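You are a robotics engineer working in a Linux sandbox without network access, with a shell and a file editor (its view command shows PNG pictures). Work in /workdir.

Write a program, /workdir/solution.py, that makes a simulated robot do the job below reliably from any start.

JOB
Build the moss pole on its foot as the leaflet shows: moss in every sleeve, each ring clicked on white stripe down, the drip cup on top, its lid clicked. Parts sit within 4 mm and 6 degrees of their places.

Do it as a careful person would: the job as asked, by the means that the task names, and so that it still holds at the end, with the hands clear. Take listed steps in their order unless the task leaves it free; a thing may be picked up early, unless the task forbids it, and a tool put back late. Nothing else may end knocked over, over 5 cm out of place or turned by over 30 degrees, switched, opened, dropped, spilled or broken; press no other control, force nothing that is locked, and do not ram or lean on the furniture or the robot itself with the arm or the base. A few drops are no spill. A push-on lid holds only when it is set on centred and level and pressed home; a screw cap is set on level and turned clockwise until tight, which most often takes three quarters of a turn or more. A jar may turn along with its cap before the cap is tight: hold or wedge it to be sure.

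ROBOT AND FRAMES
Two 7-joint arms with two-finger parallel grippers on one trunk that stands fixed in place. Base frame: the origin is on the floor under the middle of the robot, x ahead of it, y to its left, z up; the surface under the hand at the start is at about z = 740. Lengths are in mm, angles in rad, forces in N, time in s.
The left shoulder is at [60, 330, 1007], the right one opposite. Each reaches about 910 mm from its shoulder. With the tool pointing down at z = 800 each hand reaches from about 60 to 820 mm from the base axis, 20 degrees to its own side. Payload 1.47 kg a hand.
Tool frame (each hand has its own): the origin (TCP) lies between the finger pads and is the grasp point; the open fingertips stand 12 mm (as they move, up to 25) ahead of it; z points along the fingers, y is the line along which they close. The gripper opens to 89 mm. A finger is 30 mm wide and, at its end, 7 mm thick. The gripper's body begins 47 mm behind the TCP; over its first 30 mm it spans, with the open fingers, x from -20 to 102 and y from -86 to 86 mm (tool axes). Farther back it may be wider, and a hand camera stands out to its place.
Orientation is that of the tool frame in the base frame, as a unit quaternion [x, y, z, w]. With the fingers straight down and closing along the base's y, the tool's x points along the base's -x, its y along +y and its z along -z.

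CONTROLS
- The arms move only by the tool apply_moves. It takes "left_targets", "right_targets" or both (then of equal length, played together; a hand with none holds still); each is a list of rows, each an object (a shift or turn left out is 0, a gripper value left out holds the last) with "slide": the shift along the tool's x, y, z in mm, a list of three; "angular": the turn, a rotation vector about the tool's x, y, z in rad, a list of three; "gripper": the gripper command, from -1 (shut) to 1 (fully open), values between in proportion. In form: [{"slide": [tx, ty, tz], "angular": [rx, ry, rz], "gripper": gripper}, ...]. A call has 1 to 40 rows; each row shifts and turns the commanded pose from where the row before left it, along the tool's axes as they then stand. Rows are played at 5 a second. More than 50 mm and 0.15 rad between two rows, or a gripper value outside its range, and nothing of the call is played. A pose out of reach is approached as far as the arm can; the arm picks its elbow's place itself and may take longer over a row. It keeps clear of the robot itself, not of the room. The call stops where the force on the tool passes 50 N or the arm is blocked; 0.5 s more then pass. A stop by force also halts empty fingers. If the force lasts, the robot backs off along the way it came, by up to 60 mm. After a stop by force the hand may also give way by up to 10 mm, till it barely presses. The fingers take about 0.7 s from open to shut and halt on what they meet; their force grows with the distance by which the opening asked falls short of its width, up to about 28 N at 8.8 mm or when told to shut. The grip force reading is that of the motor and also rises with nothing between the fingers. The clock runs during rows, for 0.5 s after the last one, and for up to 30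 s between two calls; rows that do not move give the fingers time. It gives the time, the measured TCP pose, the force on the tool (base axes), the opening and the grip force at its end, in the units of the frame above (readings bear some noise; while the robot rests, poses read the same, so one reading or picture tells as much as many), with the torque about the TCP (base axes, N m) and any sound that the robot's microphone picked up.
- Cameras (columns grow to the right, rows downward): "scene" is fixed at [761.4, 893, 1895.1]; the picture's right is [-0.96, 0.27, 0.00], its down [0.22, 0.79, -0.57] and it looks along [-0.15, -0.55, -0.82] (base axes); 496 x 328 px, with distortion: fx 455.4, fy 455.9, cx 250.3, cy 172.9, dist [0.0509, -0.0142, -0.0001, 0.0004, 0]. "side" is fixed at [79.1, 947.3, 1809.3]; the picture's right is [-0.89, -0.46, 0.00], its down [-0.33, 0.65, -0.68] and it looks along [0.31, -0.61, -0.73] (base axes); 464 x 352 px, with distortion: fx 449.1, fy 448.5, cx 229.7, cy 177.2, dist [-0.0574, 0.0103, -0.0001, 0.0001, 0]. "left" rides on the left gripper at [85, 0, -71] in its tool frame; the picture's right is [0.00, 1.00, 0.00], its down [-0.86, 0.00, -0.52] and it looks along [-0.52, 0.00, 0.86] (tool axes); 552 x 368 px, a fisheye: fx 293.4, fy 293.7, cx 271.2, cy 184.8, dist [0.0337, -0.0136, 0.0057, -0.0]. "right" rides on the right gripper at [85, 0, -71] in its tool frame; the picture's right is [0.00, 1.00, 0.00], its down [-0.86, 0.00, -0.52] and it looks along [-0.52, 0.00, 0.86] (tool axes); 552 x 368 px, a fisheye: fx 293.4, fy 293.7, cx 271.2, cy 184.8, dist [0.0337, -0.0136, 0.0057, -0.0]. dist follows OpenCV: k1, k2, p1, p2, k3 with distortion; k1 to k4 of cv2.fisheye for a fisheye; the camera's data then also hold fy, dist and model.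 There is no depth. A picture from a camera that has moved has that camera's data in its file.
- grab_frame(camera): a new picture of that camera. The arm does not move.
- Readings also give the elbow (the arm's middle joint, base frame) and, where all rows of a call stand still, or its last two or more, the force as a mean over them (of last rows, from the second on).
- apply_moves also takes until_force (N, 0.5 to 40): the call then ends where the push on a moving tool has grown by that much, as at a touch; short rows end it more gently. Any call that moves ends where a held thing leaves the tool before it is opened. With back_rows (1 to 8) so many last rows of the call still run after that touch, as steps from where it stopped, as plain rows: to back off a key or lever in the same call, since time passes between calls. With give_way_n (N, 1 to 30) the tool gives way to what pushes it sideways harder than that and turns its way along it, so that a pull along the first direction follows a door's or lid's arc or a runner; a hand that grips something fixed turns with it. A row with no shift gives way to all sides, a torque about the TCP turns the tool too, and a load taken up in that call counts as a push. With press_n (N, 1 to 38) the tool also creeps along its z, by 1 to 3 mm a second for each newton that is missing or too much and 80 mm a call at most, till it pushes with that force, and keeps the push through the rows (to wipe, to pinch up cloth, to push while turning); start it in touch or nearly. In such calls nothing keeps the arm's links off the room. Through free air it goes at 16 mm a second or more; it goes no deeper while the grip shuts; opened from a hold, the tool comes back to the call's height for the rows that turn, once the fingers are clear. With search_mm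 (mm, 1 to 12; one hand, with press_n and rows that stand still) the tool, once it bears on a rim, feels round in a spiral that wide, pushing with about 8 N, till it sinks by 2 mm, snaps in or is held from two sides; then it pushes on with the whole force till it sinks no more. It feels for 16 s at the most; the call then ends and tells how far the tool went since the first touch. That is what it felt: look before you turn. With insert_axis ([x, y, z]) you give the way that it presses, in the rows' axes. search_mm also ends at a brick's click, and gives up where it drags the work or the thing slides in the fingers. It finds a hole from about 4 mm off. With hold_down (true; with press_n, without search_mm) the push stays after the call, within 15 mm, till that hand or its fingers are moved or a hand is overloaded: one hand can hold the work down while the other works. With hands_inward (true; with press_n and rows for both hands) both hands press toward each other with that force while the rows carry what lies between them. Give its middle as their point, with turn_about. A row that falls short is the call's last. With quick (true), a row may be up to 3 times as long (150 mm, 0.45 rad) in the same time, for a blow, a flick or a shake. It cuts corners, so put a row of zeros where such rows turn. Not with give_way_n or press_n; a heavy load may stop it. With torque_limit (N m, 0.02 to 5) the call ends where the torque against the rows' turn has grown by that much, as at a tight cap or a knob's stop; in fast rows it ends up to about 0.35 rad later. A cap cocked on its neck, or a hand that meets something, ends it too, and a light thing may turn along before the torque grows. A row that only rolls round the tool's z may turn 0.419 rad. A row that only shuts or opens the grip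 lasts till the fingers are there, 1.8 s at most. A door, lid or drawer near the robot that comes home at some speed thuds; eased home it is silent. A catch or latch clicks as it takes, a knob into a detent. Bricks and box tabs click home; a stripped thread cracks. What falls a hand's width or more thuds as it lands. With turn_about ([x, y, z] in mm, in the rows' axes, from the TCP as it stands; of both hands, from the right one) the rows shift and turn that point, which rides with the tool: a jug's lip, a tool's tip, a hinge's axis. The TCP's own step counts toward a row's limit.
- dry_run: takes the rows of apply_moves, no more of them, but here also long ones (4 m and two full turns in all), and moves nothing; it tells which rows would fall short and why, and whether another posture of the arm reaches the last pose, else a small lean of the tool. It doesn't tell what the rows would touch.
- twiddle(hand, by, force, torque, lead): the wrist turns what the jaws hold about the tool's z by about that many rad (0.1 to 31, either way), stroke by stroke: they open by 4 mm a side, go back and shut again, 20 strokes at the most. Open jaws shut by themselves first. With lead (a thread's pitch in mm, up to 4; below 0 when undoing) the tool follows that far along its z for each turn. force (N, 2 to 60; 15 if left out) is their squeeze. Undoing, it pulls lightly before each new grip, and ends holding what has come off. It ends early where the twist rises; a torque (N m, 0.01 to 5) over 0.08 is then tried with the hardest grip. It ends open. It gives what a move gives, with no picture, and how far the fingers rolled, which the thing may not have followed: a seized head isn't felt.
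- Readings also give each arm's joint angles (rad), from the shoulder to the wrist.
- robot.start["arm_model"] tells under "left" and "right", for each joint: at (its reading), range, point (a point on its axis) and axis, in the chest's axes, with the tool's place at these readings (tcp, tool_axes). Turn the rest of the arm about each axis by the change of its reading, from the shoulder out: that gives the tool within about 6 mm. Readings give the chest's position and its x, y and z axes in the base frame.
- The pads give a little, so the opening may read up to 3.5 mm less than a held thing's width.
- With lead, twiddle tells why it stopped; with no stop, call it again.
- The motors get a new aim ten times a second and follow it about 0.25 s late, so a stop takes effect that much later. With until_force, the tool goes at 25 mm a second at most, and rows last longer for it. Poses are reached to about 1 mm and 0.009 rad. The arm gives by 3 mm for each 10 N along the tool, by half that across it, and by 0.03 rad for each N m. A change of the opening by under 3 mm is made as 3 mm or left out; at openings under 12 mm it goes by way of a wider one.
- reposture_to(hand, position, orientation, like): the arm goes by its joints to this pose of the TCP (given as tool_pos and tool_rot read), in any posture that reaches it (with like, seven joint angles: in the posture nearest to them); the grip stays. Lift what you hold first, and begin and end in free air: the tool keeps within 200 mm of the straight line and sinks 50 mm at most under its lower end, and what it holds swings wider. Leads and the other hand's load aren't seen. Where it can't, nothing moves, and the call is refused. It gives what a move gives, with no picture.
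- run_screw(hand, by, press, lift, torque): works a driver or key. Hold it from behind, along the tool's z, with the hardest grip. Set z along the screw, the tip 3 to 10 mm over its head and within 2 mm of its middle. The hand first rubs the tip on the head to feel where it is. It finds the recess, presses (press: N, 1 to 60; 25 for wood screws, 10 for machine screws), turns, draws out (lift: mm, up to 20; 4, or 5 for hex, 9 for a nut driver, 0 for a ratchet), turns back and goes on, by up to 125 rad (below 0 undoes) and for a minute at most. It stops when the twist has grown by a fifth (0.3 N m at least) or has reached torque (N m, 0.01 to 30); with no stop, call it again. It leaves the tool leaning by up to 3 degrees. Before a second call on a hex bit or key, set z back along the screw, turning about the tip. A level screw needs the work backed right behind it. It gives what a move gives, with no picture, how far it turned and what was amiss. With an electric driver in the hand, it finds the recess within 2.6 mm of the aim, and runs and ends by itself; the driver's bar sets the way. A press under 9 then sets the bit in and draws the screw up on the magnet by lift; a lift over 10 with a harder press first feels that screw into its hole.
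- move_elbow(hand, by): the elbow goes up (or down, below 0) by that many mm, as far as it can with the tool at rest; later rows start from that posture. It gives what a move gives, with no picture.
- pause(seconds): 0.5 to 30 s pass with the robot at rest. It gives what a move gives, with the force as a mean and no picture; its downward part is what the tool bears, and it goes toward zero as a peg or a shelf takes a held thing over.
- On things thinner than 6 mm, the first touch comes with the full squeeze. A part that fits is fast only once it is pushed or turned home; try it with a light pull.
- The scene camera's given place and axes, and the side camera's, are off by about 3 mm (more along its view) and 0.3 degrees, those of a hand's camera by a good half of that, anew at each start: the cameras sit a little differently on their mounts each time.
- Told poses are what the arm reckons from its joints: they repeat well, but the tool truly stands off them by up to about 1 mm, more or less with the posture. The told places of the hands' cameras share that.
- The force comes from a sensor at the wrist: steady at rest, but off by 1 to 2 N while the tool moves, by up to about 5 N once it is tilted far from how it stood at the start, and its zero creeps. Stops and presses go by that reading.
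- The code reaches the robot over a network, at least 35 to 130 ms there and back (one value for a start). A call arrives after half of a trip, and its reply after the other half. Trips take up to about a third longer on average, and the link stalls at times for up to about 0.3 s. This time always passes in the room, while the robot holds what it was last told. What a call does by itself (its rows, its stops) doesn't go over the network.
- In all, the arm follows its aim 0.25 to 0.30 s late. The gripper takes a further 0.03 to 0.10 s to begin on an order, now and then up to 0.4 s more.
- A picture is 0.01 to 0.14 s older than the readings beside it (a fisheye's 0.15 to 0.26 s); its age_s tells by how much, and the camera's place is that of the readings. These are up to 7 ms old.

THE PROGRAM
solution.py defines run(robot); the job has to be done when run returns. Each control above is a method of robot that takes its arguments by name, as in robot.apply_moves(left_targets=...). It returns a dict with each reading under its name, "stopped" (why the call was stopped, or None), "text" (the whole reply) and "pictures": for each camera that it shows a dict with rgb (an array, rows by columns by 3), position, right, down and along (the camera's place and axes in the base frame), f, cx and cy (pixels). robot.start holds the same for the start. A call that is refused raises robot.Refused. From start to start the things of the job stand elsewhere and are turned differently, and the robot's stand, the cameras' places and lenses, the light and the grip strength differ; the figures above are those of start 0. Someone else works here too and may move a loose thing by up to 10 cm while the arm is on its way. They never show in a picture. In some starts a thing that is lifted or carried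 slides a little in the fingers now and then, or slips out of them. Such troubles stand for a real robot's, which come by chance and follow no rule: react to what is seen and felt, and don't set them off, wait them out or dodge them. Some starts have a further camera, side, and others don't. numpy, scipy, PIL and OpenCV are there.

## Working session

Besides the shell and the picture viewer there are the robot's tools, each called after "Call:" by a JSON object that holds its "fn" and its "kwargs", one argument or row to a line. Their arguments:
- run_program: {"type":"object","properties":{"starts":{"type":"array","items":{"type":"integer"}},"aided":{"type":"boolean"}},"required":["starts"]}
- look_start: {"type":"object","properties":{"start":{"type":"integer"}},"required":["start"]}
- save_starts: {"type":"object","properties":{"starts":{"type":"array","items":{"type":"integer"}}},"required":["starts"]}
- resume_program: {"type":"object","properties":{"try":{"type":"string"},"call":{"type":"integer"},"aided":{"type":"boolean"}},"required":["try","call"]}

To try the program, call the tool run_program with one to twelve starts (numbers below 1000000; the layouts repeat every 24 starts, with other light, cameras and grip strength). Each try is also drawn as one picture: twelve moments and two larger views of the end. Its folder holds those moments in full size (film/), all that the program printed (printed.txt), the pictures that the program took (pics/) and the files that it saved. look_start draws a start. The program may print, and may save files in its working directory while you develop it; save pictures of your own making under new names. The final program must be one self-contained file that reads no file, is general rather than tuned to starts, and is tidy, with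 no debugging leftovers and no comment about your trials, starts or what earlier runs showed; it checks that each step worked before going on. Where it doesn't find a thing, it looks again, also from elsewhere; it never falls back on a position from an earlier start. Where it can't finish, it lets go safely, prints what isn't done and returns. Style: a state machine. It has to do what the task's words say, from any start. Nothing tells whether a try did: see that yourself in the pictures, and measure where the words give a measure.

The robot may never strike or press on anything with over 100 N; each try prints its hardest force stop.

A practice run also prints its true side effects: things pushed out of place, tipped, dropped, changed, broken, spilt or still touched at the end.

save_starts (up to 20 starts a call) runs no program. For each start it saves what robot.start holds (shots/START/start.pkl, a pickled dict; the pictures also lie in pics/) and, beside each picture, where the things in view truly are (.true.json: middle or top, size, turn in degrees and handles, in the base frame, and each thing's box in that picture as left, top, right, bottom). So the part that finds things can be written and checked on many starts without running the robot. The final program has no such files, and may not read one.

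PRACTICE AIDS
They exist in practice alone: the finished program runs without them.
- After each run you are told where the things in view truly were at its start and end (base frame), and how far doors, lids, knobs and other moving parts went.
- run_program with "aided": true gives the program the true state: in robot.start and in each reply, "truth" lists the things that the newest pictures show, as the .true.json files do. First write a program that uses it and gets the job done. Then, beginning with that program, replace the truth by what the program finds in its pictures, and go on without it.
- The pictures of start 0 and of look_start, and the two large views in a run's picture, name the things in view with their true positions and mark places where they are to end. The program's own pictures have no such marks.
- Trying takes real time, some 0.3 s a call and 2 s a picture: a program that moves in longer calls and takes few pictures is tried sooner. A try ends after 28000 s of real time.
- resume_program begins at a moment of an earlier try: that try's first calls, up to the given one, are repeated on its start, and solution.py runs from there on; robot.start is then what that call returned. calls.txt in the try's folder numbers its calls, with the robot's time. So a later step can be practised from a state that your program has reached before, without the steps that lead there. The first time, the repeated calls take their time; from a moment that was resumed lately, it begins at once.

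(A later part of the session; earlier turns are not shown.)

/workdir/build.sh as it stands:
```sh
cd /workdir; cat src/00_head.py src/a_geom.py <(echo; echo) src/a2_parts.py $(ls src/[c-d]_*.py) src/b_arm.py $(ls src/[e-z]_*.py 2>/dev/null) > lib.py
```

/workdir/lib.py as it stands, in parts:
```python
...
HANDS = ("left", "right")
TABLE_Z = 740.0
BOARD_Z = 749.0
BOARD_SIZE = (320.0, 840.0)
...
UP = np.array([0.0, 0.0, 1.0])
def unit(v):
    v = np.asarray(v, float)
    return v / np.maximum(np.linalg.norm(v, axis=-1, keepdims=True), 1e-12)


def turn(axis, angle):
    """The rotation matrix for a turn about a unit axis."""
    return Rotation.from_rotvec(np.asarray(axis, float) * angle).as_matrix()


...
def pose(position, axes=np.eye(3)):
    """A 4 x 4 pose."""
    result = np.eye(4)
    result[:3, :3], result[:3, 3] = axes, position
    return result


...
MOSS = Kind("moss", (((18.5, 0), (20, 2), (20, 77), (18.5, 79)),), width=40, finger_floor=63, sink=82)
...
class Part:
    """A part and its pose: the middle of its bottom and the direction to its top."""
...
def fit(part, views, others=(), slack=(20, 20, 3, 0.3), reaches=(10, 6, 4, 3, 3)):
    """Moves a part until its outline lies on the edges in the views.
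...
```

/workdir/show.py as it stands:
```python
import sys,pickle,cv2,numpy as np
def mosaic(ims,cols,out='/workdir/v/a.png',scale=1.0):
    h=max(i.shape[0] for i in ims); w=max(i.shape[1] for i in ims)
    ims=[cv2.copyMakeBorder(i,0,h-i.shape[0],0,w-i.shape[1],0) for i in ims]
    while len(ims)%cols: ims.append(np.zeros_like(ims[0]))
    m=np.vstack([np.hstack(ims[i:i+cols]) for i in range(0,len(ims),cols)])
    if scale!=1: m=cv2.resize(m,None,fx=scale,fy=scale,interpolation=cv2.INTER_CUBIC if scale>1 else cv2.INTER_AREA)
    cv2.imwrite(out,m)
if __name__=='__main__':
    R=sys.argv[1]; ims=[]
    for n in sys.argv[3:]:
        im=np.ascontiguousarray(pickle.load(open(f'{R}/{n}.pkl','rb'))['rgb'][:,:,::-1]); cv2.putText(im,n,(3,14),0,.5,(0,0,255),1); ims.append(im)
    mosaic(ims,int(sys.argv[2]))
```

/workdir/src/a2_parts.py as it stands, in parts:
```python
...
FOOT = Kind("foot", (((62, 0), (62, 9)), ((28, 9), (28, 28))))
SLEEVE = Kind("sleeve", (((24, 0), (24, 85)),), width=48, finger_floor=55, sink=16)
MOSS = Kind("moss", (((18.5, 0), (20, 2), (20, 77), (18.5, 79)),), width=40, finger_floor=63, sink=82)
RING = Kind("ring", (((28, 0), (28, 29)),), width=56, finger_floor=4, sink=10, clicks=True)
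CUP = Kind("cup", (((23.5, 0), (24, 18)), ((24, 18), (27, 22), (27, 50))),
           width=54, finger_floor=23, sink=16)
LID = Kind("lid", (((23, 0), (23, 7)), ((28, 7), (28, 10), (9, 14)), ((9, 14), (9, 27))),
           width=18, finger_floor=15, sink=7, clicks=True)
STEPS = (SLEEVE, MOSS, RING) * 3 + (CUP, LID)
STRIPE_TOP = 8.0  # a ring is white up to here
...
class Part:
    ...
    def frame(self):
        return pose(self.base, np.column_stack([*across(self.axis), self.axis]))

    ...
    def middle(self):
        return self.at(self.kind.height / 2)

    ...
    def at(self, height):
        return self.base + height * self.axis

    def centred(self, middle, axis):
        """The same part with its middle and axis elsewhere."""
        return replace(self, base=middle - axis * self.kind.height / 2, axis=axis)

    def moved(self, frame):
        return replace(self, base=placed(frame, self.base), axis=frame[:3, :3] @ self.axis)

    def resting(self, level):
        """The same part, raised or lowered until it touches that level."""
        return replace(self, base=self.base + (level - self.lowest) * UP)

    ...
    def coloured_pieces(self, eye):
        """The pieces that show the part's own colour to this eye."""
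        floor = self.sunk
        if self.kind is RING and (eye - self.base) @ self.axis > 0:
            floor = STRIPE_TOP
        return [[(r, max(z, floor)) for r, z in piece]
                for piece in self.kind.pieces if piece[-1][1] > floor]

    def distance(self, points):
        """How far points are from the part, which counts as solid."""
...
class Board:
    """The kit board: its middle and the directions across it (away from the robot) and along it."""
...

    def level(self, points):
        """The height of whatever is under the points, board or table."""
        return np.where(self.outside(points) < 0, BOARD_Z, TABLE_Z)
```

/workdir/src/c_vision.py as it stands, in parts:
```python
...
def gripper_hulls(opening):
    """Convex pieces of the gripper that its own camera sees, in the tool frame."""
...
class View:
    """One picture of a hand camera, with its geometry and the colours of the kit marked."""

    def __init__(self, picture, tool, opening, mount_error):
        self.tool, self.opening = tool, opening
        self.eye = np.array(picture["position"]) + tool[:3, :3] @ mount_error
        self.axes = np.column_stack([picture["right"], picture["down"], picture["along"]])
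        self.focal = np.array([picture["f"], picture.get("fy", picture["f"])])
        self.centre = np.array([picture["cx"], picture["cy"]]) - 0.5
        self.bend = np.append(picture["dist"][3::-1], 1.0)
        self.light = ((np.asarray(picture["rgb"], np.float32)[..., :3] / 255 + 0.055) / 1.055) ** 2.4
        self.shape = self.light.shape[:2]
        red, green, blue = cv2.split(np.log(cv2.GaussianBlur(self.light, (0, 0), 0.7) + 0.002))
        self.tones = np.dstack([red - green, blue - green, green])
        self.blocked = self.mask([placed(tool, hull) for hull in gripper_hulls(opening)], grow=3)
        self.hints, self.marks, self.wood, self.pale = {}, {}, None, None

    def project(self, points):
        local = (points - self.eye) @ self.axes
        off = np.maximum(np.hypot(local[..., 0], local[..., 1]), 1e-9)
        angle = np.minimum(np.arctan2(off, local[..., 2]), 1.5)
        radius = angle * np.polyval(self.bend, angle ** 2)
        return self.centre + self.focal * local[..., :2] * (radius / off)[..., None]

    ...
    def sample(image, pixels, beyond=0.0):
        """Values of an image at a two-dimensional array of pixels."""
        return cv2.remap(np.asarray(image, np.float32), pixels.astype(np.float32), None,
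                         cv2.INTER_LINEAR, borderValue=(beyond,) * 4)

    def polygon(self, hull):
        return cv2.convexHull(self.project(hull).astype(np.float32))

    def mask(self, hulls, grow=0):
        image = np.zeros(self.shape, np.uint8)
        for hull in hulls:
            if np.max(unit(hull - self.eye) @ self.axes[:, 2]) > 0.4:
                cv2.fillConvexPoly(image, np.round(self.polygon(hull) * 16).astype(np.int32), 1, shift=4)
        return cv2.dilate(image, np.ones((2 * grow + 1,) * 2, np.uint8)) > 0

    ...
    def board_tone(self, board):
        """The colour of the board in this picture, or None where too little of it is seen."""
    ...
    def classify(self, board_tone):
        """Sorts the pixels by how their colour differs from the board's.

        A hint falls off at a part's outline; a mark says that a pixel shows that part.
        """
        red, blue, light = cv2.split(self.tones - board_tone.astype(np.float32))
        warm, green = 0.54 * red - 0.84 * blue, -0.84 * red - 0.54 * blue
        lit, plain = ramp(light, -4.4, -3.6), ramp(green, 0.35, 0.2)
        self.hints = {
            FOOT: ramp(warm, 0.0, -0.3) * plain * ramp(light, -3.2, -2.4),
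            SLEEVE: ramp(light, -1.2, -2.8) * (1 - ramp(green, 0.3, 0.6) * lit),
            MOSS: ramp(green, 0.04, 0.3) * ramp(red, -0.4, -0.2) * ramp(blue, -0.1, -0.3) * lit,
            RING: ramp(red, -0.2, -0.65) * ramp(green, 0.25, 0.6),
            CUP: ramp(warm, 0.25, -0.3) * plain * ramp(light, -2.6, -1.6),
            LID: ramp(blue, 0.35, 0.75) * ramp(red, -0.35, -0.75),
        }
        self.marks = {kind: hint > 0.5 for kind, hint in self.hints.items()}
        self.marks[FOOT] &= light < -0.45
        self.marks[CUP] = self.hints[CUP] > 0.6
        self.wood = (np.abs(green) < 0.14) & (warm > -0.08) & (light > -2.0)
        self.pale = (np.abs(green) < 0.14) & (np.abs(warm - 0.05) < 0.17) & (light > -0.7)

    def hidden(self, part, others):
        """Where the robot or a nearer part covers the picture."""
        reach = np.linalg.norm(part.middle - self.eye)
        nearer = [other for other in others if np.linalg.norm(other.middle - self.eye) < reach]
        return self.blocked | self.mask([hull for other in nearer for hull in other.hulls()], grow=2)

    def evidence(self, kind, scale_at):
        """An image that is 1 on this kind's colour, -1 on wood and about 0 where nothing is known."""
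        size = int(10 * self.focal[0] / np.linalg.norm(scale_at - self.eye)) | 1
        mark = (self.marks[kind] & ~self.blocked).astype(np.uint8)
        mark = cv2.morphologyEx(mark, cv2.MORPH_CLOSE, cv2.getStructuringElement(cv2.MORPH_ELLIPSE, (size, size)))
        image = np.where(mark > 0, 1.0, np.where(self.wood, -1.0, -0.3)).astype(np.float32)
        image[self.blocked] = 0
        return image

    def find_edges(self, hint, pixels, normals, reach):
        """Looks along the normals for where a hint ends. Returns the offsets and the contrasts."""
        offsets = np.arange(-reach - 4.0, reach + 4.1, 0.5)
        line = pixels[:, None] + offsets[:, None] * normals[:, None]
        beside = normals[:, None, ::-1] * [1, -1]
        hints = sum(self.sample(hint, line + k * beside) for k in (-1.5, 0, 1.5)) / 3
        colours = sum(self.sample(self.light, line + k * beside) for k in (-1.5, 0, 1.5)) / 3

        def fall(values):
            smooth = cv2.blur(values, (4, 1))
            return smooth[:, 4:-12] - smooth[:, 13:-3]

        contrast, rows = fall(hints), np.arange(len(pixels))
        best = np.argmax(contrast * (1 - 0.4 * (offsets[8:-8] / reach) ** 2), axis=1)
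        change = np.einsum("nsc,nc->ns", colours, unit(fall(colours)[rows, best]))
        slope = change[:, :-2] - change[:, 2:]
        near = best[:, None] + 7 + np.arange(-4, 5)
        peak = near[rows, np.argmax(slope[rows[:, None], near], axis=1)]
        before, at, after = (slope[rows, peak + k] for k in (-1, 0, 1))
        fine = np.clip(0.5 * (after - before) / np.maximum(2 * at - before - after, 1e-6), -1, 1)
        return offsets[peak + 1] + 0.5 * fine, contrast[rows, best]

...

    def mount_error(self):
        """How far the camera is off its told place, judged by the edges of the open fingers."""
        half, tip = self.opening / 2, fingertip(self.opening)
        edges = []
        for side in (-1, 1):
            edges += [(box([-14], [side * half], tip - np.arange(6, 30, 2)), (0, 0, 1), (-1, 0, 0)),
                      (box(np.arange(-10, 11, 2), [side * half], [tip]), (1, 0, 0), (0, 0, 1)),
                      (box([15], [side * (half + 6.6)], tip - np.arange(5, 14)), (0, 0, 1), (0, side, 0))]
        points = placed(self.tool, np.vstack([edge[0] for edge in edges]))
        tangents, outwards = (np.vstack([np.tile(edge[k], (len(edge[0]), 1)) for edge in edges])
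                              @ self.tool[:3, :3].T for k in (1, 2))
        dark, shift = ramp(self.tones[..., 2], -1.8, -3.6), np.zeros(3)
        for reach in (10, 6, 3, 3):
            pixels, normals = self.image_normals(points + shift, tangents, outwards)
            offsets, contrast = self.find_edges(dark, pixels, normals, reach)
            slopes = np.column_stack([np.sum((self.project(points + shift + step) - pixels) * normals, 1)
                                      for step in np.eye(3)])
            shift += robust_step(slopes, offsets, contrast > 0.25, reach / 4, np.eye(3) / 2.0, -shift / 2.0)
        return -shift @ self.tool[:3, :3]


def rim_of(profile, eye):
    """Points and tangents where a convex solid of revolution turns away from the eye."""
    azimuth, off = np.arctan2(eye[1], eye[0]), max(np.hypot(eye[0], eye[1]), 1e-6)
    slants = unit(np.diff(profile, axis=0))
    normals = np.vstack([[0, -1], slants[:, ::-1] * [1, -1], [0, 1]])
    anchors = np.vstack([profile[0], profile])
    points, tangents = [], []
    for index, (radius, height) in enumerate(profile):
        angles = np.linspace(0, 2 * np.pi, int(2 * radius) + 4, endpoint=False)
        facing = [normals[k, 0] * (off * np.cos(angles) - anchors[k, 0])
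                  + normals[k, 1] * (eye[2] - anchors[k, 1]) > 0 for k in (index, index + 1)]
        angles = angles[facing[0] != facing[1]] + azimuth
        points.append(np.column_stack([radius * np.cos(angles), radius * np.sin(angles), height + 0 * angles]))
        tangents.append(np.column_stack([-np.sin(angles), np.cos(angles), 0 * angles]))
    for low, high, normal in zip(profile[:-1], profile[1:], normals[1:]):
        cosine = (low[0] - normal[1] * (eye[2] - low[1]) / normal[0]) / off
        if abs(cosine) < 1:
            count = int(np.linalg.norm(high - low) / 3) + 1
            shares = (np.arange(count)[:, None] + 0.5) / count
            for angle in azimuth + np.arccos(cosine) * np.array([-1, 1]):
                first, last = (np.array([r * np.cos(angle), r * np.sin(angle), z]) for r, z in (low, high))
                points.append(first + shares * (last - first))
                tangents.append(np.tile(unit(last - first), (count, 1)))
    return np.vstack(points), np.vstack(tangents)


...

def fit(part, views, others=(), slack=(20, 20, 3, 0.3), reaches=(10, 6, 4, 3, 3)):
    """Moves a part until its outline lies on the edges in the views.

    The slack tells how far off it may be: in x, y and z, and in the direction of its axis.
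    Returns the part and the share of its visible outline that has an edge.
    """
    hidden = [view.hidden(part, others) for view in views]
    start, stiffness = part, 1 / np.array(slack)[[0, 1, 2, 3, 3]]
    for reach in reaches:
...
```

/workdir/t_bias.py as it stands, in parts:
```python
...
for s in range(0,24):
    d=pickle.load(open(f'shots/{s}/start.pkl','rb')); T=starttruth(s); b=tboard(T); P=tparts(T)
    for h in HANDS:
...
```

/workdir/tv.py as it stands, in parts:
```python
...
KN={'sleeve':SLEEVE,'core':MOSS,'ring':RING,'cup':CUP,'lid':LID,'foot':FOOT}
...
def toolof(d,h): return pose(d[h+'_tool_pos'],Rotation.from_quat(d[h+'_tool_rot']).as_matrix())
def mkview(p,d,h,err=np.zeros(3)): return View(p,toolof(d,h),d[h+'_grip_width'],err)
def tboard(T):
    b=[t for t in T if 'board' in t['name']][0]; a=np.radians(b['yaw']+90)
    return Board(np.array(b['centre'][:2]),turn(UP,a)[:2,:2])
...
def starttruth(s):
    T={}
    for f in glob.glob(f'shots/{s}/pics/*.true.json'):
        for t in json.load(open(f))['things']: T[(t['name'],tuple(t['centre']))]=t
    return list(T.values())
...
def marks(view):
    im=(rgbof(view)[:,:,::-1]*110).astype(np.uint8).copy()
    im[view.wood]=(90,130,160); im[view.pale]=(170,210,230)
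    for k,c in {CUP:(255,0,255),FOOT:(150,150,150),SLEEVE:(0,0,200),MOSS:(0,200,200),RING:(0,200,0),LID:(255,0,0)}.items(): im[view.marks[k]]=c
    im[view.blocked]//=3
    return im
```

View /workdir/v/a.png

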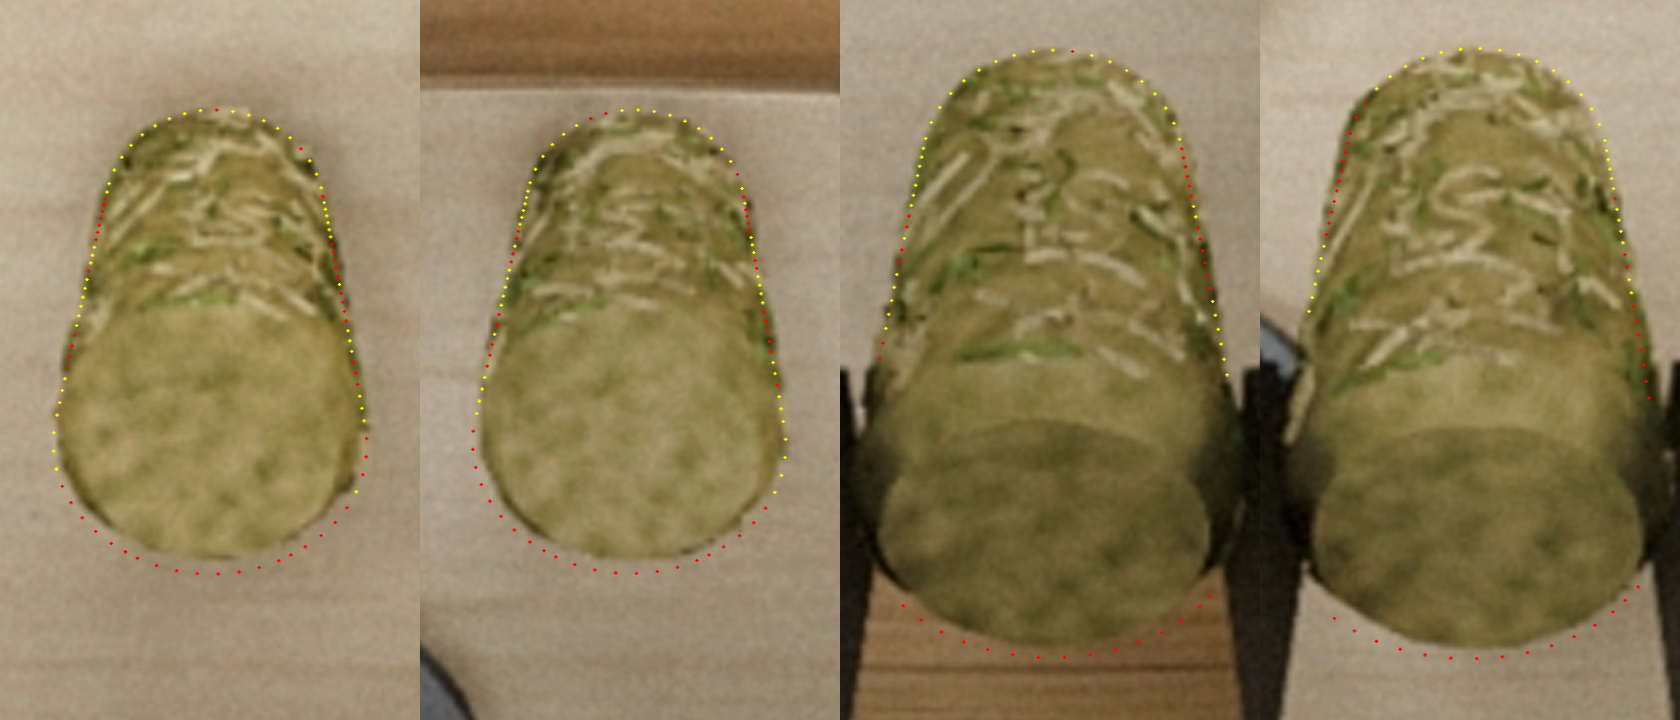

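```bash
cd /workdir && cat > t_moss.py <<'EOF'
from tv import *
R='runs/005_start1'; d0=pickle.load(open('shots/1/start.pkl','rb')); b=tboard(starttruth(1))
V=[]
for n in ('s1_a','s4_a','s1_b','s4_b','s1_c','s4_c','s0_a','s3_a','s0_b'):
    p=pickle.load(open(f'{R}/{n}.pkl','rb')); v=mkview(p,p['read'],'left',np.array([-.7,.7,1.2])); v.classify(v.board_tone(b))
    P=[Part(MOSS,np.array(t['centre'])-UP*39.5+[2.1,-1.2,-.3]) for t in p['truth'] if 'core' in t['name'] and t['centre'][2]!=803]
    q=min(P,key=lambda q:np.linalg.norm(q.top-v.tool[:3,3])); V.append((v,q))
out=[]
for re in (16,16.5,17,17.5):
  for rm in (20,20.2,20.4):
    for ch in (3,5,7):
        prof=(((re,0),(rm,ch),(rm,79-ch),(re,79)),); object.__setattr__(MOSS,'pieces',prof)
        for v,q in V: pass
        E=[]
        for v,q in V:
            if MOSS not in v.hints: v.classify(v.board_tone(b))
            r,ql=fit(q,[v],slack=(10,10,10,0.1)); E.append([*(r.middle-q.middle),*np.degrees(r.axis[:2]),ql])
        E=np.array(E); out.append((round(float(np.sqrt((E[:,[0,2,3]]**2).mean())),2),re,rm,ch,E.mean(0).round(2).tolist(),E.std(0).round(2).tolist()))
for o in sorted(out)[:10]: print(o)
EOF
python t_moss.py
```

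```text
(1.23, 17.5, 20.4, 7, [-1.47, -0.34, 0.5, -0.17, 0.12, 0.9], [1.09, 0.29, 0.82, 0.51, 0.88, 0.08])
(1.28, 16.5, 20.4, 5, [-1.48, -0.36, 0.76, -0.18, 0.14, 0.9], [0.99, 0.31, 0.84, 0.65, 0.85, 0.08])
(1.28, 17, 20.4, 7, [-1.52, -0.34, 0.86, 0.07, 0.14, 0.9], [1.02, 0.3, 0.77, 0.5, 0.88, 0.08])
(1.28, 17.5, 20.4, 5, [-1.45, -0.37, 0.21, -0.59, 0.11, 0.88], [1.15, 0.28, 0.75, 0.75, 0.82, 0.08])
(1.29, 17, 20.4, 5, [-1.54, -0.36, 0.59, -0.25, 0.15, 0.89], [0.9, 0.29, 0.86, 0.78, 0.79, 0.09])
(1.33, 16.5, 20.4, 7, [-1.55, -0.32, 1.17, 0.31, 0.23, 0.9], [0.89, 0.29, 0.6, 0.53, 0.85, 0.09])
(1.38, 16, 20.4, 5, [-1.48, -0.35, 0.98, -0.03, 0.13, 0.89], [1.01, 0.3, 0.95, 0.79, 0.88, 0.08])
(1.53, 17, 20.4, 3, [-1.31, -0.37, -0.13, -1.0, 0.14, 0.88], [1.21, 0.28, 1.13, 1.25, 0.83, 0.08])
(1.55, 17.5, 20.4, 3, [-1.34, -0.4, -0.3, -1.19, 0.17, 0.89], [1.17, 0.29, 1.0, 1.23, 0.81, 0.08])
(1.57, 16, 20.4, 7, [-1.61, -0.3, 1.4, 0.92, 0.24, 0.91], [0.66, 0.29, 0.57, 1.13, 0.86, 0.08])
```

```bash
cd /workdir && sed -i 's/MOSS = Kind("moss", (((18.5, 0), (20, 2), (20, 77), (18.5, 79)),), width=40, finger_floor=63, sink=82)/MOSS = Kind("moss", (((17, 0), (20.4, 5.5), (20.4, 73.5), (17, 79)),), width=40, finger_floor=57, sink=82)/' src/a2_parts.py && bash build.sh && cat > t_moss.py <<'EOF'
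from tv import *
R='runs/005_start1'; d0=pickle.load(open('shots/1/start.pkl','rb')); b=tboard(starttruth(1))
for n in ('s0_a','s0_c','s1_a','s1_b','s1_c','s3_a','s3_c','s4_a','s4_b','s4_c','s2_a','s2_c','s9_a'):
    h='right' if n[1] in '29' else 'left'
    p=pickle.load(open(f'{R}/{n}.pkl','rb')); v=mkview(p,p['read'],h,np.array([-.7,.7,1.2] if h=='left' else [.3,.1,-.2])); v.classify(v.board_tone(b))
    P=[]
    for t in p['truth']:
        kk=KN.get(t['name'].split()[-1])
        if kk and t['tilt']<5: P.append(Part(kk,np.array(t['centre'])-UP*kk.height/2))
    o=[]
    for q in P:
        r,ql=fit(q,[v],[o for o in P if o is not q],slack=(10,10,10,0.01))
        if ql>.7: o.append(f"{q.kind.name}@{v.project(q.middle).round().astype(int).tolist()}{(r.middle-q.middle).round(1).tolist()}")
    print(n,*o)
EOF
python t_moss.py
```

```text
s0_a foot@[76, 27][0.5, -7.3, -5.7] sleeve@[573, 160][1.6, 1.2, 1.5] moss@[435, 80][0.6, -0.6, -0.3] sleeve@[270, 162][1.3, -2.0, 0.5] moss@[312, -5][-0.6, -1.7, 1.0] sleeve@[475, -37][-0.0, -0.2, 0.0]
s0_c foot@[270, 146][-0.1, -1.4, 0.3] moss@[527, 205][1.3, 0.3, 0.9] sleeve@[271, 223][1.2, -1.8, 0.8] moss@[482, 161][1.8, 1.6, -1.0] sleeve@[570, 130][1.2, 1.3, 0.8] cup@[44, 216][-0.4, -1.4, 1.4] ring@[-13, 45][-0.6, -0.5, 1.3]
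s1_a foot@[74, 163][3.8, -7.9, -4.3] sleeve@[524, 248][2.8, 1.3, 1.4] moss@[379, 220][2.4, -0.6, -1.5] moss@[269, 169][0.6, -1.3, 0.8] sleeve@[429, 119][1.1, -0.6, 0.5]
s1_b foot@[106, 133][0.5, -2.2, -0.6] sleeve@[493, 215][2.5, 1.0, 1.0] moss@[358, 178][1.7, -1.2, -0.5] moss@[271, 203][0.8, -1.3, 0.3] sleeve@[393, 94][0.9, -0.9, 0.1] ring@[17, -7][-0.4, -0.8, 0.9]
s1_c foot@[270, 113][-0.2, -1.2, 0.4] sleeve@[556, 196][2.3, 1.8, 1.8] moss@[482, 163][1.6, 0.8, -0.3] sleeve@[271, 127][0.2, -2.0, 4.5] moss@[272, 203][1.0, -1.7, -0.5] sleeve@[514, 99][1.3, 1.9, -0.5] cup@[83, 176][-0.2, -1.7, 1.0] ring@[44, 34][-0.6, -2.1, 0.7] lid@[19, 159][0.6, -4.0, -0.2]
s3_a foot@[19, 192][1.2, -4.1, 6.7] sleeve@[435, 280][2.5, -0.1, 2.4] moss@[247, 251][2.1, -1.9, 0.1] sleeve@[269, 164][1.4, -1.5, 0.8] moss@[32, 24][0.2, -1.3, 1.9]
s3_c foot@[270, 110][-0.0, -1.9, 0.1] sleeve@[552, 192][2.1, 1.7, 1.8] moss@[477, 159][1.3, 0.4, -0.1] sleeve@[271, 223][1.2, -1.6, 0.2] cup@[86, 173][-0.4, -1.3, 1.1] ring@[271, 146][0.6, -1.8, -0.7] ring@[48, 34][-0.6, -2.2, 0.3] lid@[22, 157][0.4, -3.4, 0.0]
s4_a sleeve@[501, 323][2.3, -0.1, 3.0] moss@[270, 170][1.1, -1.2, 1.0] cup@[38, 303][-0.8, 0.3, 2.1] ring@[157, 126][0.0, -0.5, 2.2]
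s4_b foot@[184, 245][3.9, -4.4, -2.9] sleeve@[483, 290][3.5, 1.0, 1.7] moss@[383, 281][2.0, -1.0, 1.5] moss@[269, 204][0.9, -1.4, 0.7] cup@[56, 271][0.0, -1.4, 1.4] ring@[180, 100][0.3, -0.4, 2.1] ring@[5, 171][-0.3, -2.2, 0.7] lid@[7, 248][0.1, -2.9, 1.1]
s4_c foot@[269, 92][0.1, -1.9, 0.3] sleeve@[522, 167][2.9, 2.7, -0.3] moss@[445, 133][1.0, -0.5, -0.1] sleeve@[269, 101][0.7, -1.8, 1.4] sleeve@[269, 129][-0.0, -1.7, 3.3] moss@[271, 204][0.8, -2.1, 0.3] cup@[114, 146][-0.3, -1.5, 1.1] ring@[269, 113][1.4, -1.7, -2.5] ring@[85, 29][-0.6, -2.9, -1.2] lid@[54, 135][1.8, -7.1, -2.6]
s2_a foot@[360, 333][2.8, -1.1, 6.2] moss@[530, 332][4.8, -1.7, -1.4] moss@[540, 221][5.4, 2.4, -3.6] ring@[268, 190][2.3, -0.3, -1.7] ring@[448, 173][3.3, -0.3, -1.9] ring@[69, 248][2.1, -1.5, -2.2] lid@[58, 329][0.5, 0.4, -0.4]
s2_c foot@[271, 138][3.3, -0.5, -3.2] moss@[516, 193][5.4, 0.8, -3.3] sleeve@[273, 159][4.6, -1.3, 6.4] sleeve@[556, 121][5.3, 1.7, -3.1] cup@[57, 207][2.9, -1.7, -3.3] ring@[271, 259][3.2, -0.5, -2.0] ring@[4, 45][2.2, -1.1, -2.4] lid@[-9, 184][0.2, 0.1, 1.2]
s9_a foot@[562, 102][4.1, 8.5, -4.4] cup@[273, 179][3.2, -0.7, -2.3] lid@[95, 142][4.8, -4.1, -4.3]
```

```bash
cd /workdir && python - <<'EOF'
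import re
s=open('src/c_vision.py').read()
a=s.index('    def mount_error(self):'); b=s.index('def rim_of')
s=s[:a].rstrip()+'\n\n\n'+s[b:]
s=s.replace('def __init__(self, picture, tool, opening, mount_error):\n        self.tool, self.opening = tool, opening\n        self.eye = np.array(picture["position"]) + tool[:3, :3] @ mount_error','def __init__(self, picture, tool, opening):\n        self.eye = np.array(picture["position"])')
s=s.replace('gripper_hulls(opening)], grow=3)','gripper_hulls(opening)], grow=4)')
s=s.replace('self.hints, self.marks, self.wood, self.pale = {}, {}, None, None','self.hints, self.marks, self.evidence, self.pale = {}, {}, {}, None')
s=s.replace('''        self.wood = (np.abs(green) < 0.14) & (warm > -0.08) & (light > -2.0)
        self.pale = (np.abs(green) < 0.14) & (np.abs(warm - 0.05) < 0.17) & (light > -0.7)
''','''        self.pale = (np.abs(green) < 0.14) & (np.abs(warm - 0.05) < 0.17) & (light > -0.7)
        wood = (np.abs(green) < 0.14) & (warm > -0.08) & (light > -2.0)
        gap = int(10 * self.focal[0] / max(self.eye[2] - BOARD_Z - 50, 100)) | 1
        brush = cv2.getStructuringElement(cv2.MORPH_ELLIPSE, (gap, gap))
        for kind, mark in self.marks.items():
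            filled = cv2.morphologyEx((mark & ~self.blocked).astype(np.uint8), cv2.MORPH_CLOSE, brush)
            self.evidence[kind] = np.where(filled > 0, 1.0, np.where(wood, -1.0, -0.3))
''')
s=s.replace('''        A hint falls off at a part's outline; a mark says that a pixel shows that part.
''','''        For each kind of part, a hint falls off at its outline, a mark says that a pixel has its
        colour, and the evidence is 1 on it, -1 on bare wood and near 0 on other things.
''')
a=s.index('    def evidence(self'); b=s.index('    def find_edges')
s=s[:a]+'''    def agreement(self, part, others):
        """The share of a part that is in view, and the mean evidence for it there."""
        hulls = part.hulls(part.coloured_pieces(self.eye))
        seen = self.mask(hulls) & ~self.hidden(part, others)
        if seen.sum() < 40:
            return 0.0, 0.0
        return seen.sum() / cv2.contourArea(self.polygon(np.vstack(hulls))), self.evidence[part.kind][seen].mean()

    def coloured_share(self, part, others):
        """How much of a sleeve's floor, or of a ring's upper wall, has the part's colour."""
        angles = np.linspace(0, 2 * np.pi, 36, endpoint=False)
        outward = np.column_stack([np.cos(angles), np.sin(angles), 0 * angles]) @ part.frame[:3, :3].T
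        if part.kind is SLEEVE:
            points = np.vstack([part.at(1) + radius * outward for radius in (6, 10, 14, 18)])
        else:
            points = part.at(part.kind.height - STRIPE_TOP / 2 - 0.5) + part.kind.radius * outward
            points = points[np.sum(unit(self.eye - points) * outward, axis=1) > 0.3]
        if len(points) < 4:
            return None
        pixels = self.project(points)[None]
        seen = self.sample(self.hidden(part, others), pixels, beyond=1.0) < 0.1
        return self.sample(self.marks[part.kind], pixels)[seen].mean() if seen.mean() > 0.5 else None

'''+s[b:]
s=s.replace('reaches=(10, 6, 4, 3, 3)','reaches=(12, 7, 4, 3, 3)')
open('src/c_vision.py','w').write(s)
s=open('tv.py').read()
s=s.replace("def mkview(p,d,h,err=np.zeros(3)): return View(p,toolof(d,h),d[h+'_grip_width'],err)","def mkview(p,d,h): return View(p,toolof(d,h),d[h+'_grip_width'])").replace("im[view.wood]=(90,130,160); ","")
open('tv.py','w').write(s)
s=open('src/a2_parts.py').read()
s=s.replace('''    def resting(self, level):''','''    def flipped(self):
        return self.centred(self.middle, -self.axis)

    def resting(self, level):''')
s=s.replace('''    def level(self, points):''','''    def beyond(self, points):
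        """How far points are past its far edge, where the leaflet stands."""
        return (points[..., :2] - self.middle) @ self.axes[:, 0] - BOARD_SIZE[0] / 2

    def level(self, points):''')
open('src/a2_parts.py','w').write(s)
EOF
cat > src/d_scene.py <<'EOF'
# --------------------------------------------------------------------------------------------
# What is on the table
# --------------------------------------------------------------------------------------------

CELL = 4.0
GROUND = np.dstack([*np.meshgrid(np.arange(80, 920, CELL), np.arange(-760, 760, CELL))])
GOOD_FIT, FAIR_FIT = 0.75, 0.55


def ground_at(height):
    return np.dstack([GROUND, np.broadcast_to(height, GROUND.shape[:2])])


def top_view(views, images, hidden, height):
    """The mean of the views' images on a level plane, cell by cell; 0 where no view sees it."""
    total = weight = 0.0
    for view, image, covered in zip(views, images, hidden):
        pixels = view.project(ground_at(height))
        total = total + view.sample(image * ~covered, pixels)
        weight = weight + view.sample(~covered, pixels)
    return total / np.maximum(weight, 1.0)


def stencil(length, width=None, yaw=0.0):
    """An averaging kernel over the cells: a disc of that diameter, or a turned rectangle."""
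    steps = CELL * np.arange(-int(length / CELL), int(length / CELL) + 1)
    cells = np.dstack(np.meshgrid(steps, steps)) @ turn(UP, yaw)[:2, :2]
    if width is None:
        inside = np.linalg.norm(cells, axis=2) <= length / 2
    else:
        inside = np.all(np.abs(cells) <= [length / 2, width / 2], axis=2)
    return (inside / inside.sum()).astype(np.float32)


def peaks(score, least, count):
    """The cells where a score is highest in its neighbourhood, best first."""
    score = cv2.GaussianBlur(score, (0, 0), 1.0)
    cells = np.argwhere((score >= cv2.dilate(score, np.ones((7, 7), np.uint8))) & (score > least))
    return sorted(map(tuple, cells), key=lambda cell: -score[cell])[:count]


def find_board(views):
    """The rectangle of the board's size that takes in the most pale wood, or None."""
    parts = [np.any([view.marks[kind] for kind in (SLEEVE, MOSS, RING, LID)], axis=0) for view in views]
    pale = top_view(views, [2.0 * view.pale - 1 for view in views],
                    [view.blocked | covered for view, covered in zip(views, parts)], BOARD_Z)
    best = 0.25, None
    for yaw in np.radians(np.arange(-10, 10.1, 0.5)):
        kernel = stencil(BOARD_SIZE[1] + 1, BOARD_SIZE[0] + 1, yaw + np.pi / 2)
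        score = cv2.filter2D(pale, -1, kernel, borderType=cv2.BORDER_CONSTANT)
        cell = np.unravel_index(np.argmax(score), score.shape)
        if score[cell] > best[0]:
            best = score[cell], Board(GROUND[cell], turn(UP, yaw)[:2, :2])
    return best[1]


def wrong_way_up(part, views, others):
    """Above 0 where a sleeve's floor or a ring's stripe is seen at the part's top end."""
    if part.kind not in (SLEEVE, RING):
        return 0.0
    doubts = [0.0]
    for view in views:
        shares = [view.coloured_share(end, others) for end in (part, part.flipped())]
        if None not in shares:
            doubts.append(shares[1] - shares[0])
    return max(doubts) + min(doubts)


class Scene:
    """The board, the loose parts on and beside it, and the pole as far as it is built."""

    def __init__(self, board):
        self.board, self.loose, self.pole = board, [], []
        self.in_hand = None

    @property
    def parts(self):
        return self.loose + self.pole

    @property
    def steps_left(self):
        return STEPS[max(len(self.pole) - 1, 0):]

    @property
    def socket(self):
        """The part of the pole that takes the next one."""
        return self.pole[-2] if self.pole[-1].kind is MOSS else self.pole[-1]

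    def next_place(self):
        """The next part where it is to end."""
        kind = self.steps_left[0]
        sunk = 0.0 if kind is RING else kind.sink
        return Part(kind, self.socket.top - kind.sink * UP, sunk=sunk)

    def others(self, part):
        return [other for other in self.parts if other is not part and other.sunk < other.kind.height]

    def missing(self, kind):
        """How many parts of a kind are still to be found."""
        found = sum(part.kind is kind for part in self.loose) + (self.in_hand is kind)
        return self.steps_left.count(kind) - found

    def nearest(self, part):
        """The loose part that is most likely this one."""
        alike = [other for other in self.loose if other.kind is part.kind]
        return min(alike, key=lambda other: np.linalg.norm(other.middle - part.middle), default=None)

    def rested(self, part):
        """A part put down on what is under it, and made exactly upright or level if it nearly is."""
        outside, extent = self.board.outside(part.middle), max(part.kind.radius, part.kind.height / 2)
        level = BOARD_Z if outside < part.kind.radius / 2 else TABLE_Z
        if abs(part.axis[2]) > np.cos(0.13):
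            part = part.centred(part.middle, UP * np.sign(part.axis[2]))
        elif abs(part.axis[2]) < 0.07:
            part = part.centred(part.middle, unit(part.axis * [1, 1, 0]))
        elif outside > -extent / 2:
            level = TABLE_Z
        return part.resting(level)

    def settle(self, guess, views, others):
        """Fits a loose part; it rests on the board or table unless the pictures speak against it."""
        upright = guess.lean < 0.1 and self.board.outside(guess.middle) < -20
        free, free_quality = fit(guess, views, others, slack=(20, 20, 4, 0.04 if upright else 0.25))
        rested, quality = fit(self.rested(free), views, others, slack=(10, 10, 2, 0.02), reaches=(5, 3, 3))
        return (self.rested(rested), quality) if quality > free_quality - 0.2 else (free, free_quality)

    def identify(self, guess, views, others):
        """Fits a loose part both ways up where there is doubt, and keeps the better."""
        part, quality = self.settle(guess, views, others)
        doubt = wrong_way_up(part, views, others)
        if part.kind in (FOOT, MOSS) or (quality > GOOD_FIT and doubt < 0.1 and part.lean < 1.0):
            return part, quality
        other, other_quality = self.settle(part.flipped(), views, others)
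        gain = other_quality - quality + doubt - wrong_way_up(other, views, others)
        return (other, other_quality) if gain > (0.15 if part.lean < 1.0 else 0.03) else (part, quality)

    def guesses(self, kind, views, known, margin, fallen):
        """Poses in which a part would cover its colour where no known part explains the pictures."""
        hidden = [view.blocked | view.mask([hull for part in known for hull in part.hulls()], grow=1)
                  for view in views]
        evidence, level = [view.evidence[kind] for view in views], self.board.level(GROUND)
        region = (self.board.outside(GROUND) < margin) & (self.board.beyond(GROUND) < margin / 3)

        def cover(height, *kernels):
            layer = top_view(views, evidence, hidden, level + height)
            return np.array([cv2.filter2D(layer, -1, kernel) * region for kernel in kernels])

        heights = {FOOT: (5,), LID: (9,), RING: (14, 26)}.get(kind, np.linspace(4, kind.height - 4, 4))
        score = np.mean([cover(height, stencil(2 * kind.radius - 4))[0] for height in heights], axis=0)
        found = [Part(kind, ground_at(level)[cell]) for cell in peaks(score, 0.2, 6)]
        if fallen:
            yaws = np.linspace(0, np.pi, 12, endpoint=False)
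            scores = cover(kind.radius, *(stencil(kind.height - 4, 2 * kind.radius - 4, yaw) for yaw in yaws))
            for cell in peaks(scores.max(axis=0), 0.3, 4):
                axis = turn(UP, yaws[np.argmax(scores[(slice(None), *cell)])])[:, 0]
                axis = axis * np.sign((GROUND[cell] - self.board.middle) @ axis[:2] + 1e-6)
                found.append(Part(kind, np.zeros(3)).centred(ground_at(level + kind.radius)[cell], axis))
        return found

    def search(self, kind, views, known, least, margin=170.0, fallen=False):
        """Parts of a kind that the views show besides the known ones, best first."""
        results = []
        for guess in self.guesses(kind, views, known, margin, fallen):
            part, quality = self.identify(guess, views, known)
            shares, support = np.array([view.agreement(part, known) for view in views]).T
            if quality > least and shares.max() > 0.4 and np.average(support, weights=shares) > 0.3:
                results.append((quality + 0.3 * np.average(support, weights=shares), part))
        found = []
        for _, part in sorted(results, key=lambda result: -result[0]):
            apart = all(other.distance(part.middle) > 0.6 * part.kind.radius for other in known + found)
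            if apart and any(view.unexplained(part, known + found) > 0.4 for view in views):
                found.append(part)
        return found

    def find_missing(self, views, margin=170.0):
        """Adds the loose parts that the views show: first the plain ones, then the hard ones."""
        for least, fallen in ((GOOD_FIT, False), (FAIR_FIT, True)):
            for kind in (SLEEVE, MOSS, RING, LID, CUP):
                if self.missing(kind) > 0:
                    self.loose += self.search(kind, views, self.parts, least, margin, fallen)[:self.missing(kind)]

    def find_foot(self, views):
        """Finds the foot and moves the pole to it. Tells whether it was seen."""
        feet = self.search(FOOT, views, [], FAIR_FIT)
        if feet:
            shift = pose(feet[0].base - self.pole[0].base) if self.pole else None
            self.pole = feet[:1] + [part.moved(shift) for part in self.pole[1:]]
        return bool(feet)

    def update(self, view, wanted=None):
        """Drops the parts that a view shows to be gone, refits the near ones and finds the missing."""
        share, support = view.agreement(self.pole[0], self.others(self.pole[0]))
        if share > 0.3 and support < 0.3:
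            self.find_foot([view])
        for part in list(self.loose):
            share, support = view.agreement(part, self.others(part))
            if share < 0.6 or (part is not wanted and support > 0.6):
                continue
            self.loose.remove(part)
            better, quality = self.identify(part, [view], self.others(None))
            if quality > FAIR_FIT:
                self.loose.append(better)
            elif support > 0.3 and part is not wanted:
                self.loose.append(part)
        self.find_missing([view])


EOF
python - <<'EOF'
s=open('/workdir/src/c_vision.py').read()
s=s.replace('''    def coloured_share(self''','''    def unexplained(self, part, others):
        """The share of a part's picture that has its colour and lies on none of the others."""
        own = self.mask(part.hulls())
        taken = self.mask([hull for other in others for hull in other.hulls()])
        return np.sum(own & ~taken & ~self.blocked & (self.evidence[part.kind] > 0)) / max(own.sum(), 40)

    def coloured_share(self''')
open('/workdir/src/c_vision.py','w').write(s)
EOF
bash build.sh; cat > t_det.py <<'EOF'
from tv import *
import sys
def report(sc,T,tag):
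    msg=[]; used=set()
    for t in T:
        k=KN.get(t['name'].split()[-1])
        if not k: continue
        c=np.array(t['centre']); C=[p for p in sc.parts if p.kind is k]
        p=min(C,key=lambda p:np.linalg.norm(p.middle-c),default=None)
        if p is None or np.linalg.norm(p.middle-c)>25: msg.append(f"MISS {k.name}{c.astype(int).tolist()}t{t['tilt']}"); continue
        used.add(id(p)); e=p.middle-c
        if np.abs(e).max()>4.5 or t['tilt']>3 or p.lean>0.05: msg.append(f"{k.name}{e.round().astype(int).tolist()} t{t['tilt']}/{np.degrees(p.lean):.0f}{p.axis.round(1).tolist()}")
    for p in sc.parts:
        if id(p) not in used: msg.append(f"FALSE {p.kind.name}{p.middle.round().tolist()} {np.degrees(p.lean):.0f}")
    print(tag,*msg)
def detect(V):
    for v in V: v.classify(v.board_tone(None))
    b=find_board(V)
    for v in V: v.classify(v.board_tone(b))
    b=find_board(V)
    sc=Scene(b); sc.find_foot(V); sc.find_missing(V); return sc
if __name__=='__main__':
  for s in (map(int,sys.argv[1:]) if sys.argv[1:] else range(24)):
    d=pickle.load(open(f'shots/{s}/start.pkl','rb')); T=starttruth(s); tb=tboard(T); t0=time.time()
    sc=detect([mkview(d['pictures'][h],d,h) for h in HANDS])
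    report(sc,T,f"{s} {time.time()-t0:.1f}s board{(sc.board.middle-tb.middle).round().tolist()} {np.degrees(sc.board.axes[1,0]-tb.axes[1,0]):.1f}")
EOF
time python t_det.py
```

```text
0 3.1s board[-2.0, 2.0] 0.5 moss[-4, -12, 6] t90/80[-0.1, 1.0, 0.2] MISS cup[677, -11, 774]t0
1 2.8s board[0.0, 1.0] 0.0 moss[5, -3, 0] t0/0[0.0, 0.0, 1.0] MISS ring[385, -296, 763]t0 lid[1, 3, 0] t0/180[-0.0, -0.0, -1.0]
2 2.7s board[-2.0, 3.0] 0.5
3 3.1s board[-2.0, 0.0] -0.5 MISS moss[296, 12, 788]t0 MISS cup[255, -447, 770]t17 ring[5, 3, 0] t0/0[0.0, 0.0, 1.0]
4 3.5s board[-1.0, -1.0] 0.0 MISS sleeve[478, 337, 791]t0 moss[2, -4, 5] t90/83[-0.1, 1.0, 0.1]
5 3.1s board[-3.0, -1.0] -0.5 MISS sleeve[520, 193, 791]t0 ring[1, 0, -4] t19/9[-0.0, -0.2, 1.0]
6 2.4s board[-1.0, -5.0] 0.5
7 2.4s board[0.0, -2.0] 0.0 MISS ring[259, -256, 761]t15
8 2.4s board[-4.0, 2.0] -0.5 MISS ring[308, -219, 761]t14
9 2.8s board[0.0, 2.0] 0.5 moss[-1, -3, 3] t90/94[0.0, 1.0, -0.1]
10 2.7s board[0.0, 0.0] -0.5 MISS ring[221, 13, 763]t0 MISS ring[211, -198, 762]t16
11 2.9s board[2.0, -5.0] 0.0 MISS moss[236, 129, 788]t0 MISS cup[233, -119, 774]t0 MISS ring[222, 6, 763]t19 FALSE cup[627.0, -232.0, 770.0] 98
12 2.7s board[-3.0, -3.0] 0.0 MISS sleeve[224, 57, 791]t0 MISS moss[233, 162, 788]t0 MISS moss[277, 313, 788]t0 MISS moss[266, 387, 788]t0 MISS cup[307, -145, 774]t0 ring[-2, 0, 7] t0/1[0.0, -0.0, 1.0] MISS ring[246, -383, 761]t15 MISS lid[369, -375, 762]t0 FALSE ring[369.0, -379.0, 764.0] 0
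13 3.1s board[0.0, -2.0] 0.5 MISS ring[219, -426, 763]t0 MISS ring[269, -107, 763]t0
14 2.2s board[-4.0, 0.0] 0.5 MISS sleeve[377, 424, 764]t90 MISS sleeve[224, 235, 791]t0 MISS moss[226, 121, 788]t0 MISS ring[213, -386, 762]t17 FALSE sleeve[371.0, 404.0, 787.0] 14
15 1.8s board[0.0, -2.0] -0.5
16 2.1s board[-2.0, 2.0] -0.5 MISS moss[291, 48, 788]t0 MISS moss[288, 295, 788]t0 cup[-2, 10, 2] t0/90[1.0, -0.0, 0.0] MISS ring[310, -378, 763]t0 FALSE moss[285.0, 67.0, 769.0] 90
17 2.1s board[-2.0, 0.0] 0.5 moss[1, -1, -1] t0/4[-0.1, -0.0, 1.0] MISS cup[314, -165, 774]t0 MISS ring[261, -300, 762]t16
18 2.4s board[-3.0, 4.0] 0.0 cup[0, 2, 0] t17/16[-0.3, 0.0, 1.0]
19 3.5s board[-4.0, 1.0] 0.0 sleeve[1, -1, 0] t90/90[0.0, 1.0, -0.0] moss[1, 0, 0] t90/90[0.1, 1.0, -0.0] cup[8, -2, 2] t0/90[0.2, 1.0, 0.0] ring[0, -2, -2] t15/9[-0.1, -0.0, 1.0]
20 3.0s board[0.0, 2.0] 0.0 MISS sleeve[223, 87, 791]t0 MISS cup[328, -455, 774]t0 MISS ring[237, -248, 763]t0 MISS ring[235, -429, 763]t0
21 2.5s board[0.0, 5.0] 0.0 MISS sleeve[274, 345, 791]t0 MISS moss[232, 104, 788]t0 MISS ring[218, -157, 761]t14 MISS ring[246, -459, 763]t0
22 2.4s board[1.0, -1.0] -0.5 sleeve[5, 0, 0] t0/0[0.0, 0.0, 1.0] sleeve[7, 2, 0] t0/0[0.0, 0.0, 1.0] sleeve[7, 5, 0] t0/0[0.0, 0.0, 1.0] ring[1, 1, -3] t17/9[-0.1, -0.0, 1.0]
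23 2.3s board[0.0, 2.0] -0.5 MISS moss[260, 132, 788]t0 MISS moss[224, 301, 788]t0 MISS ring[301, -320, 763]t0
real	1m5.149s
user	0m59.718s
sys	0m4.284s
```

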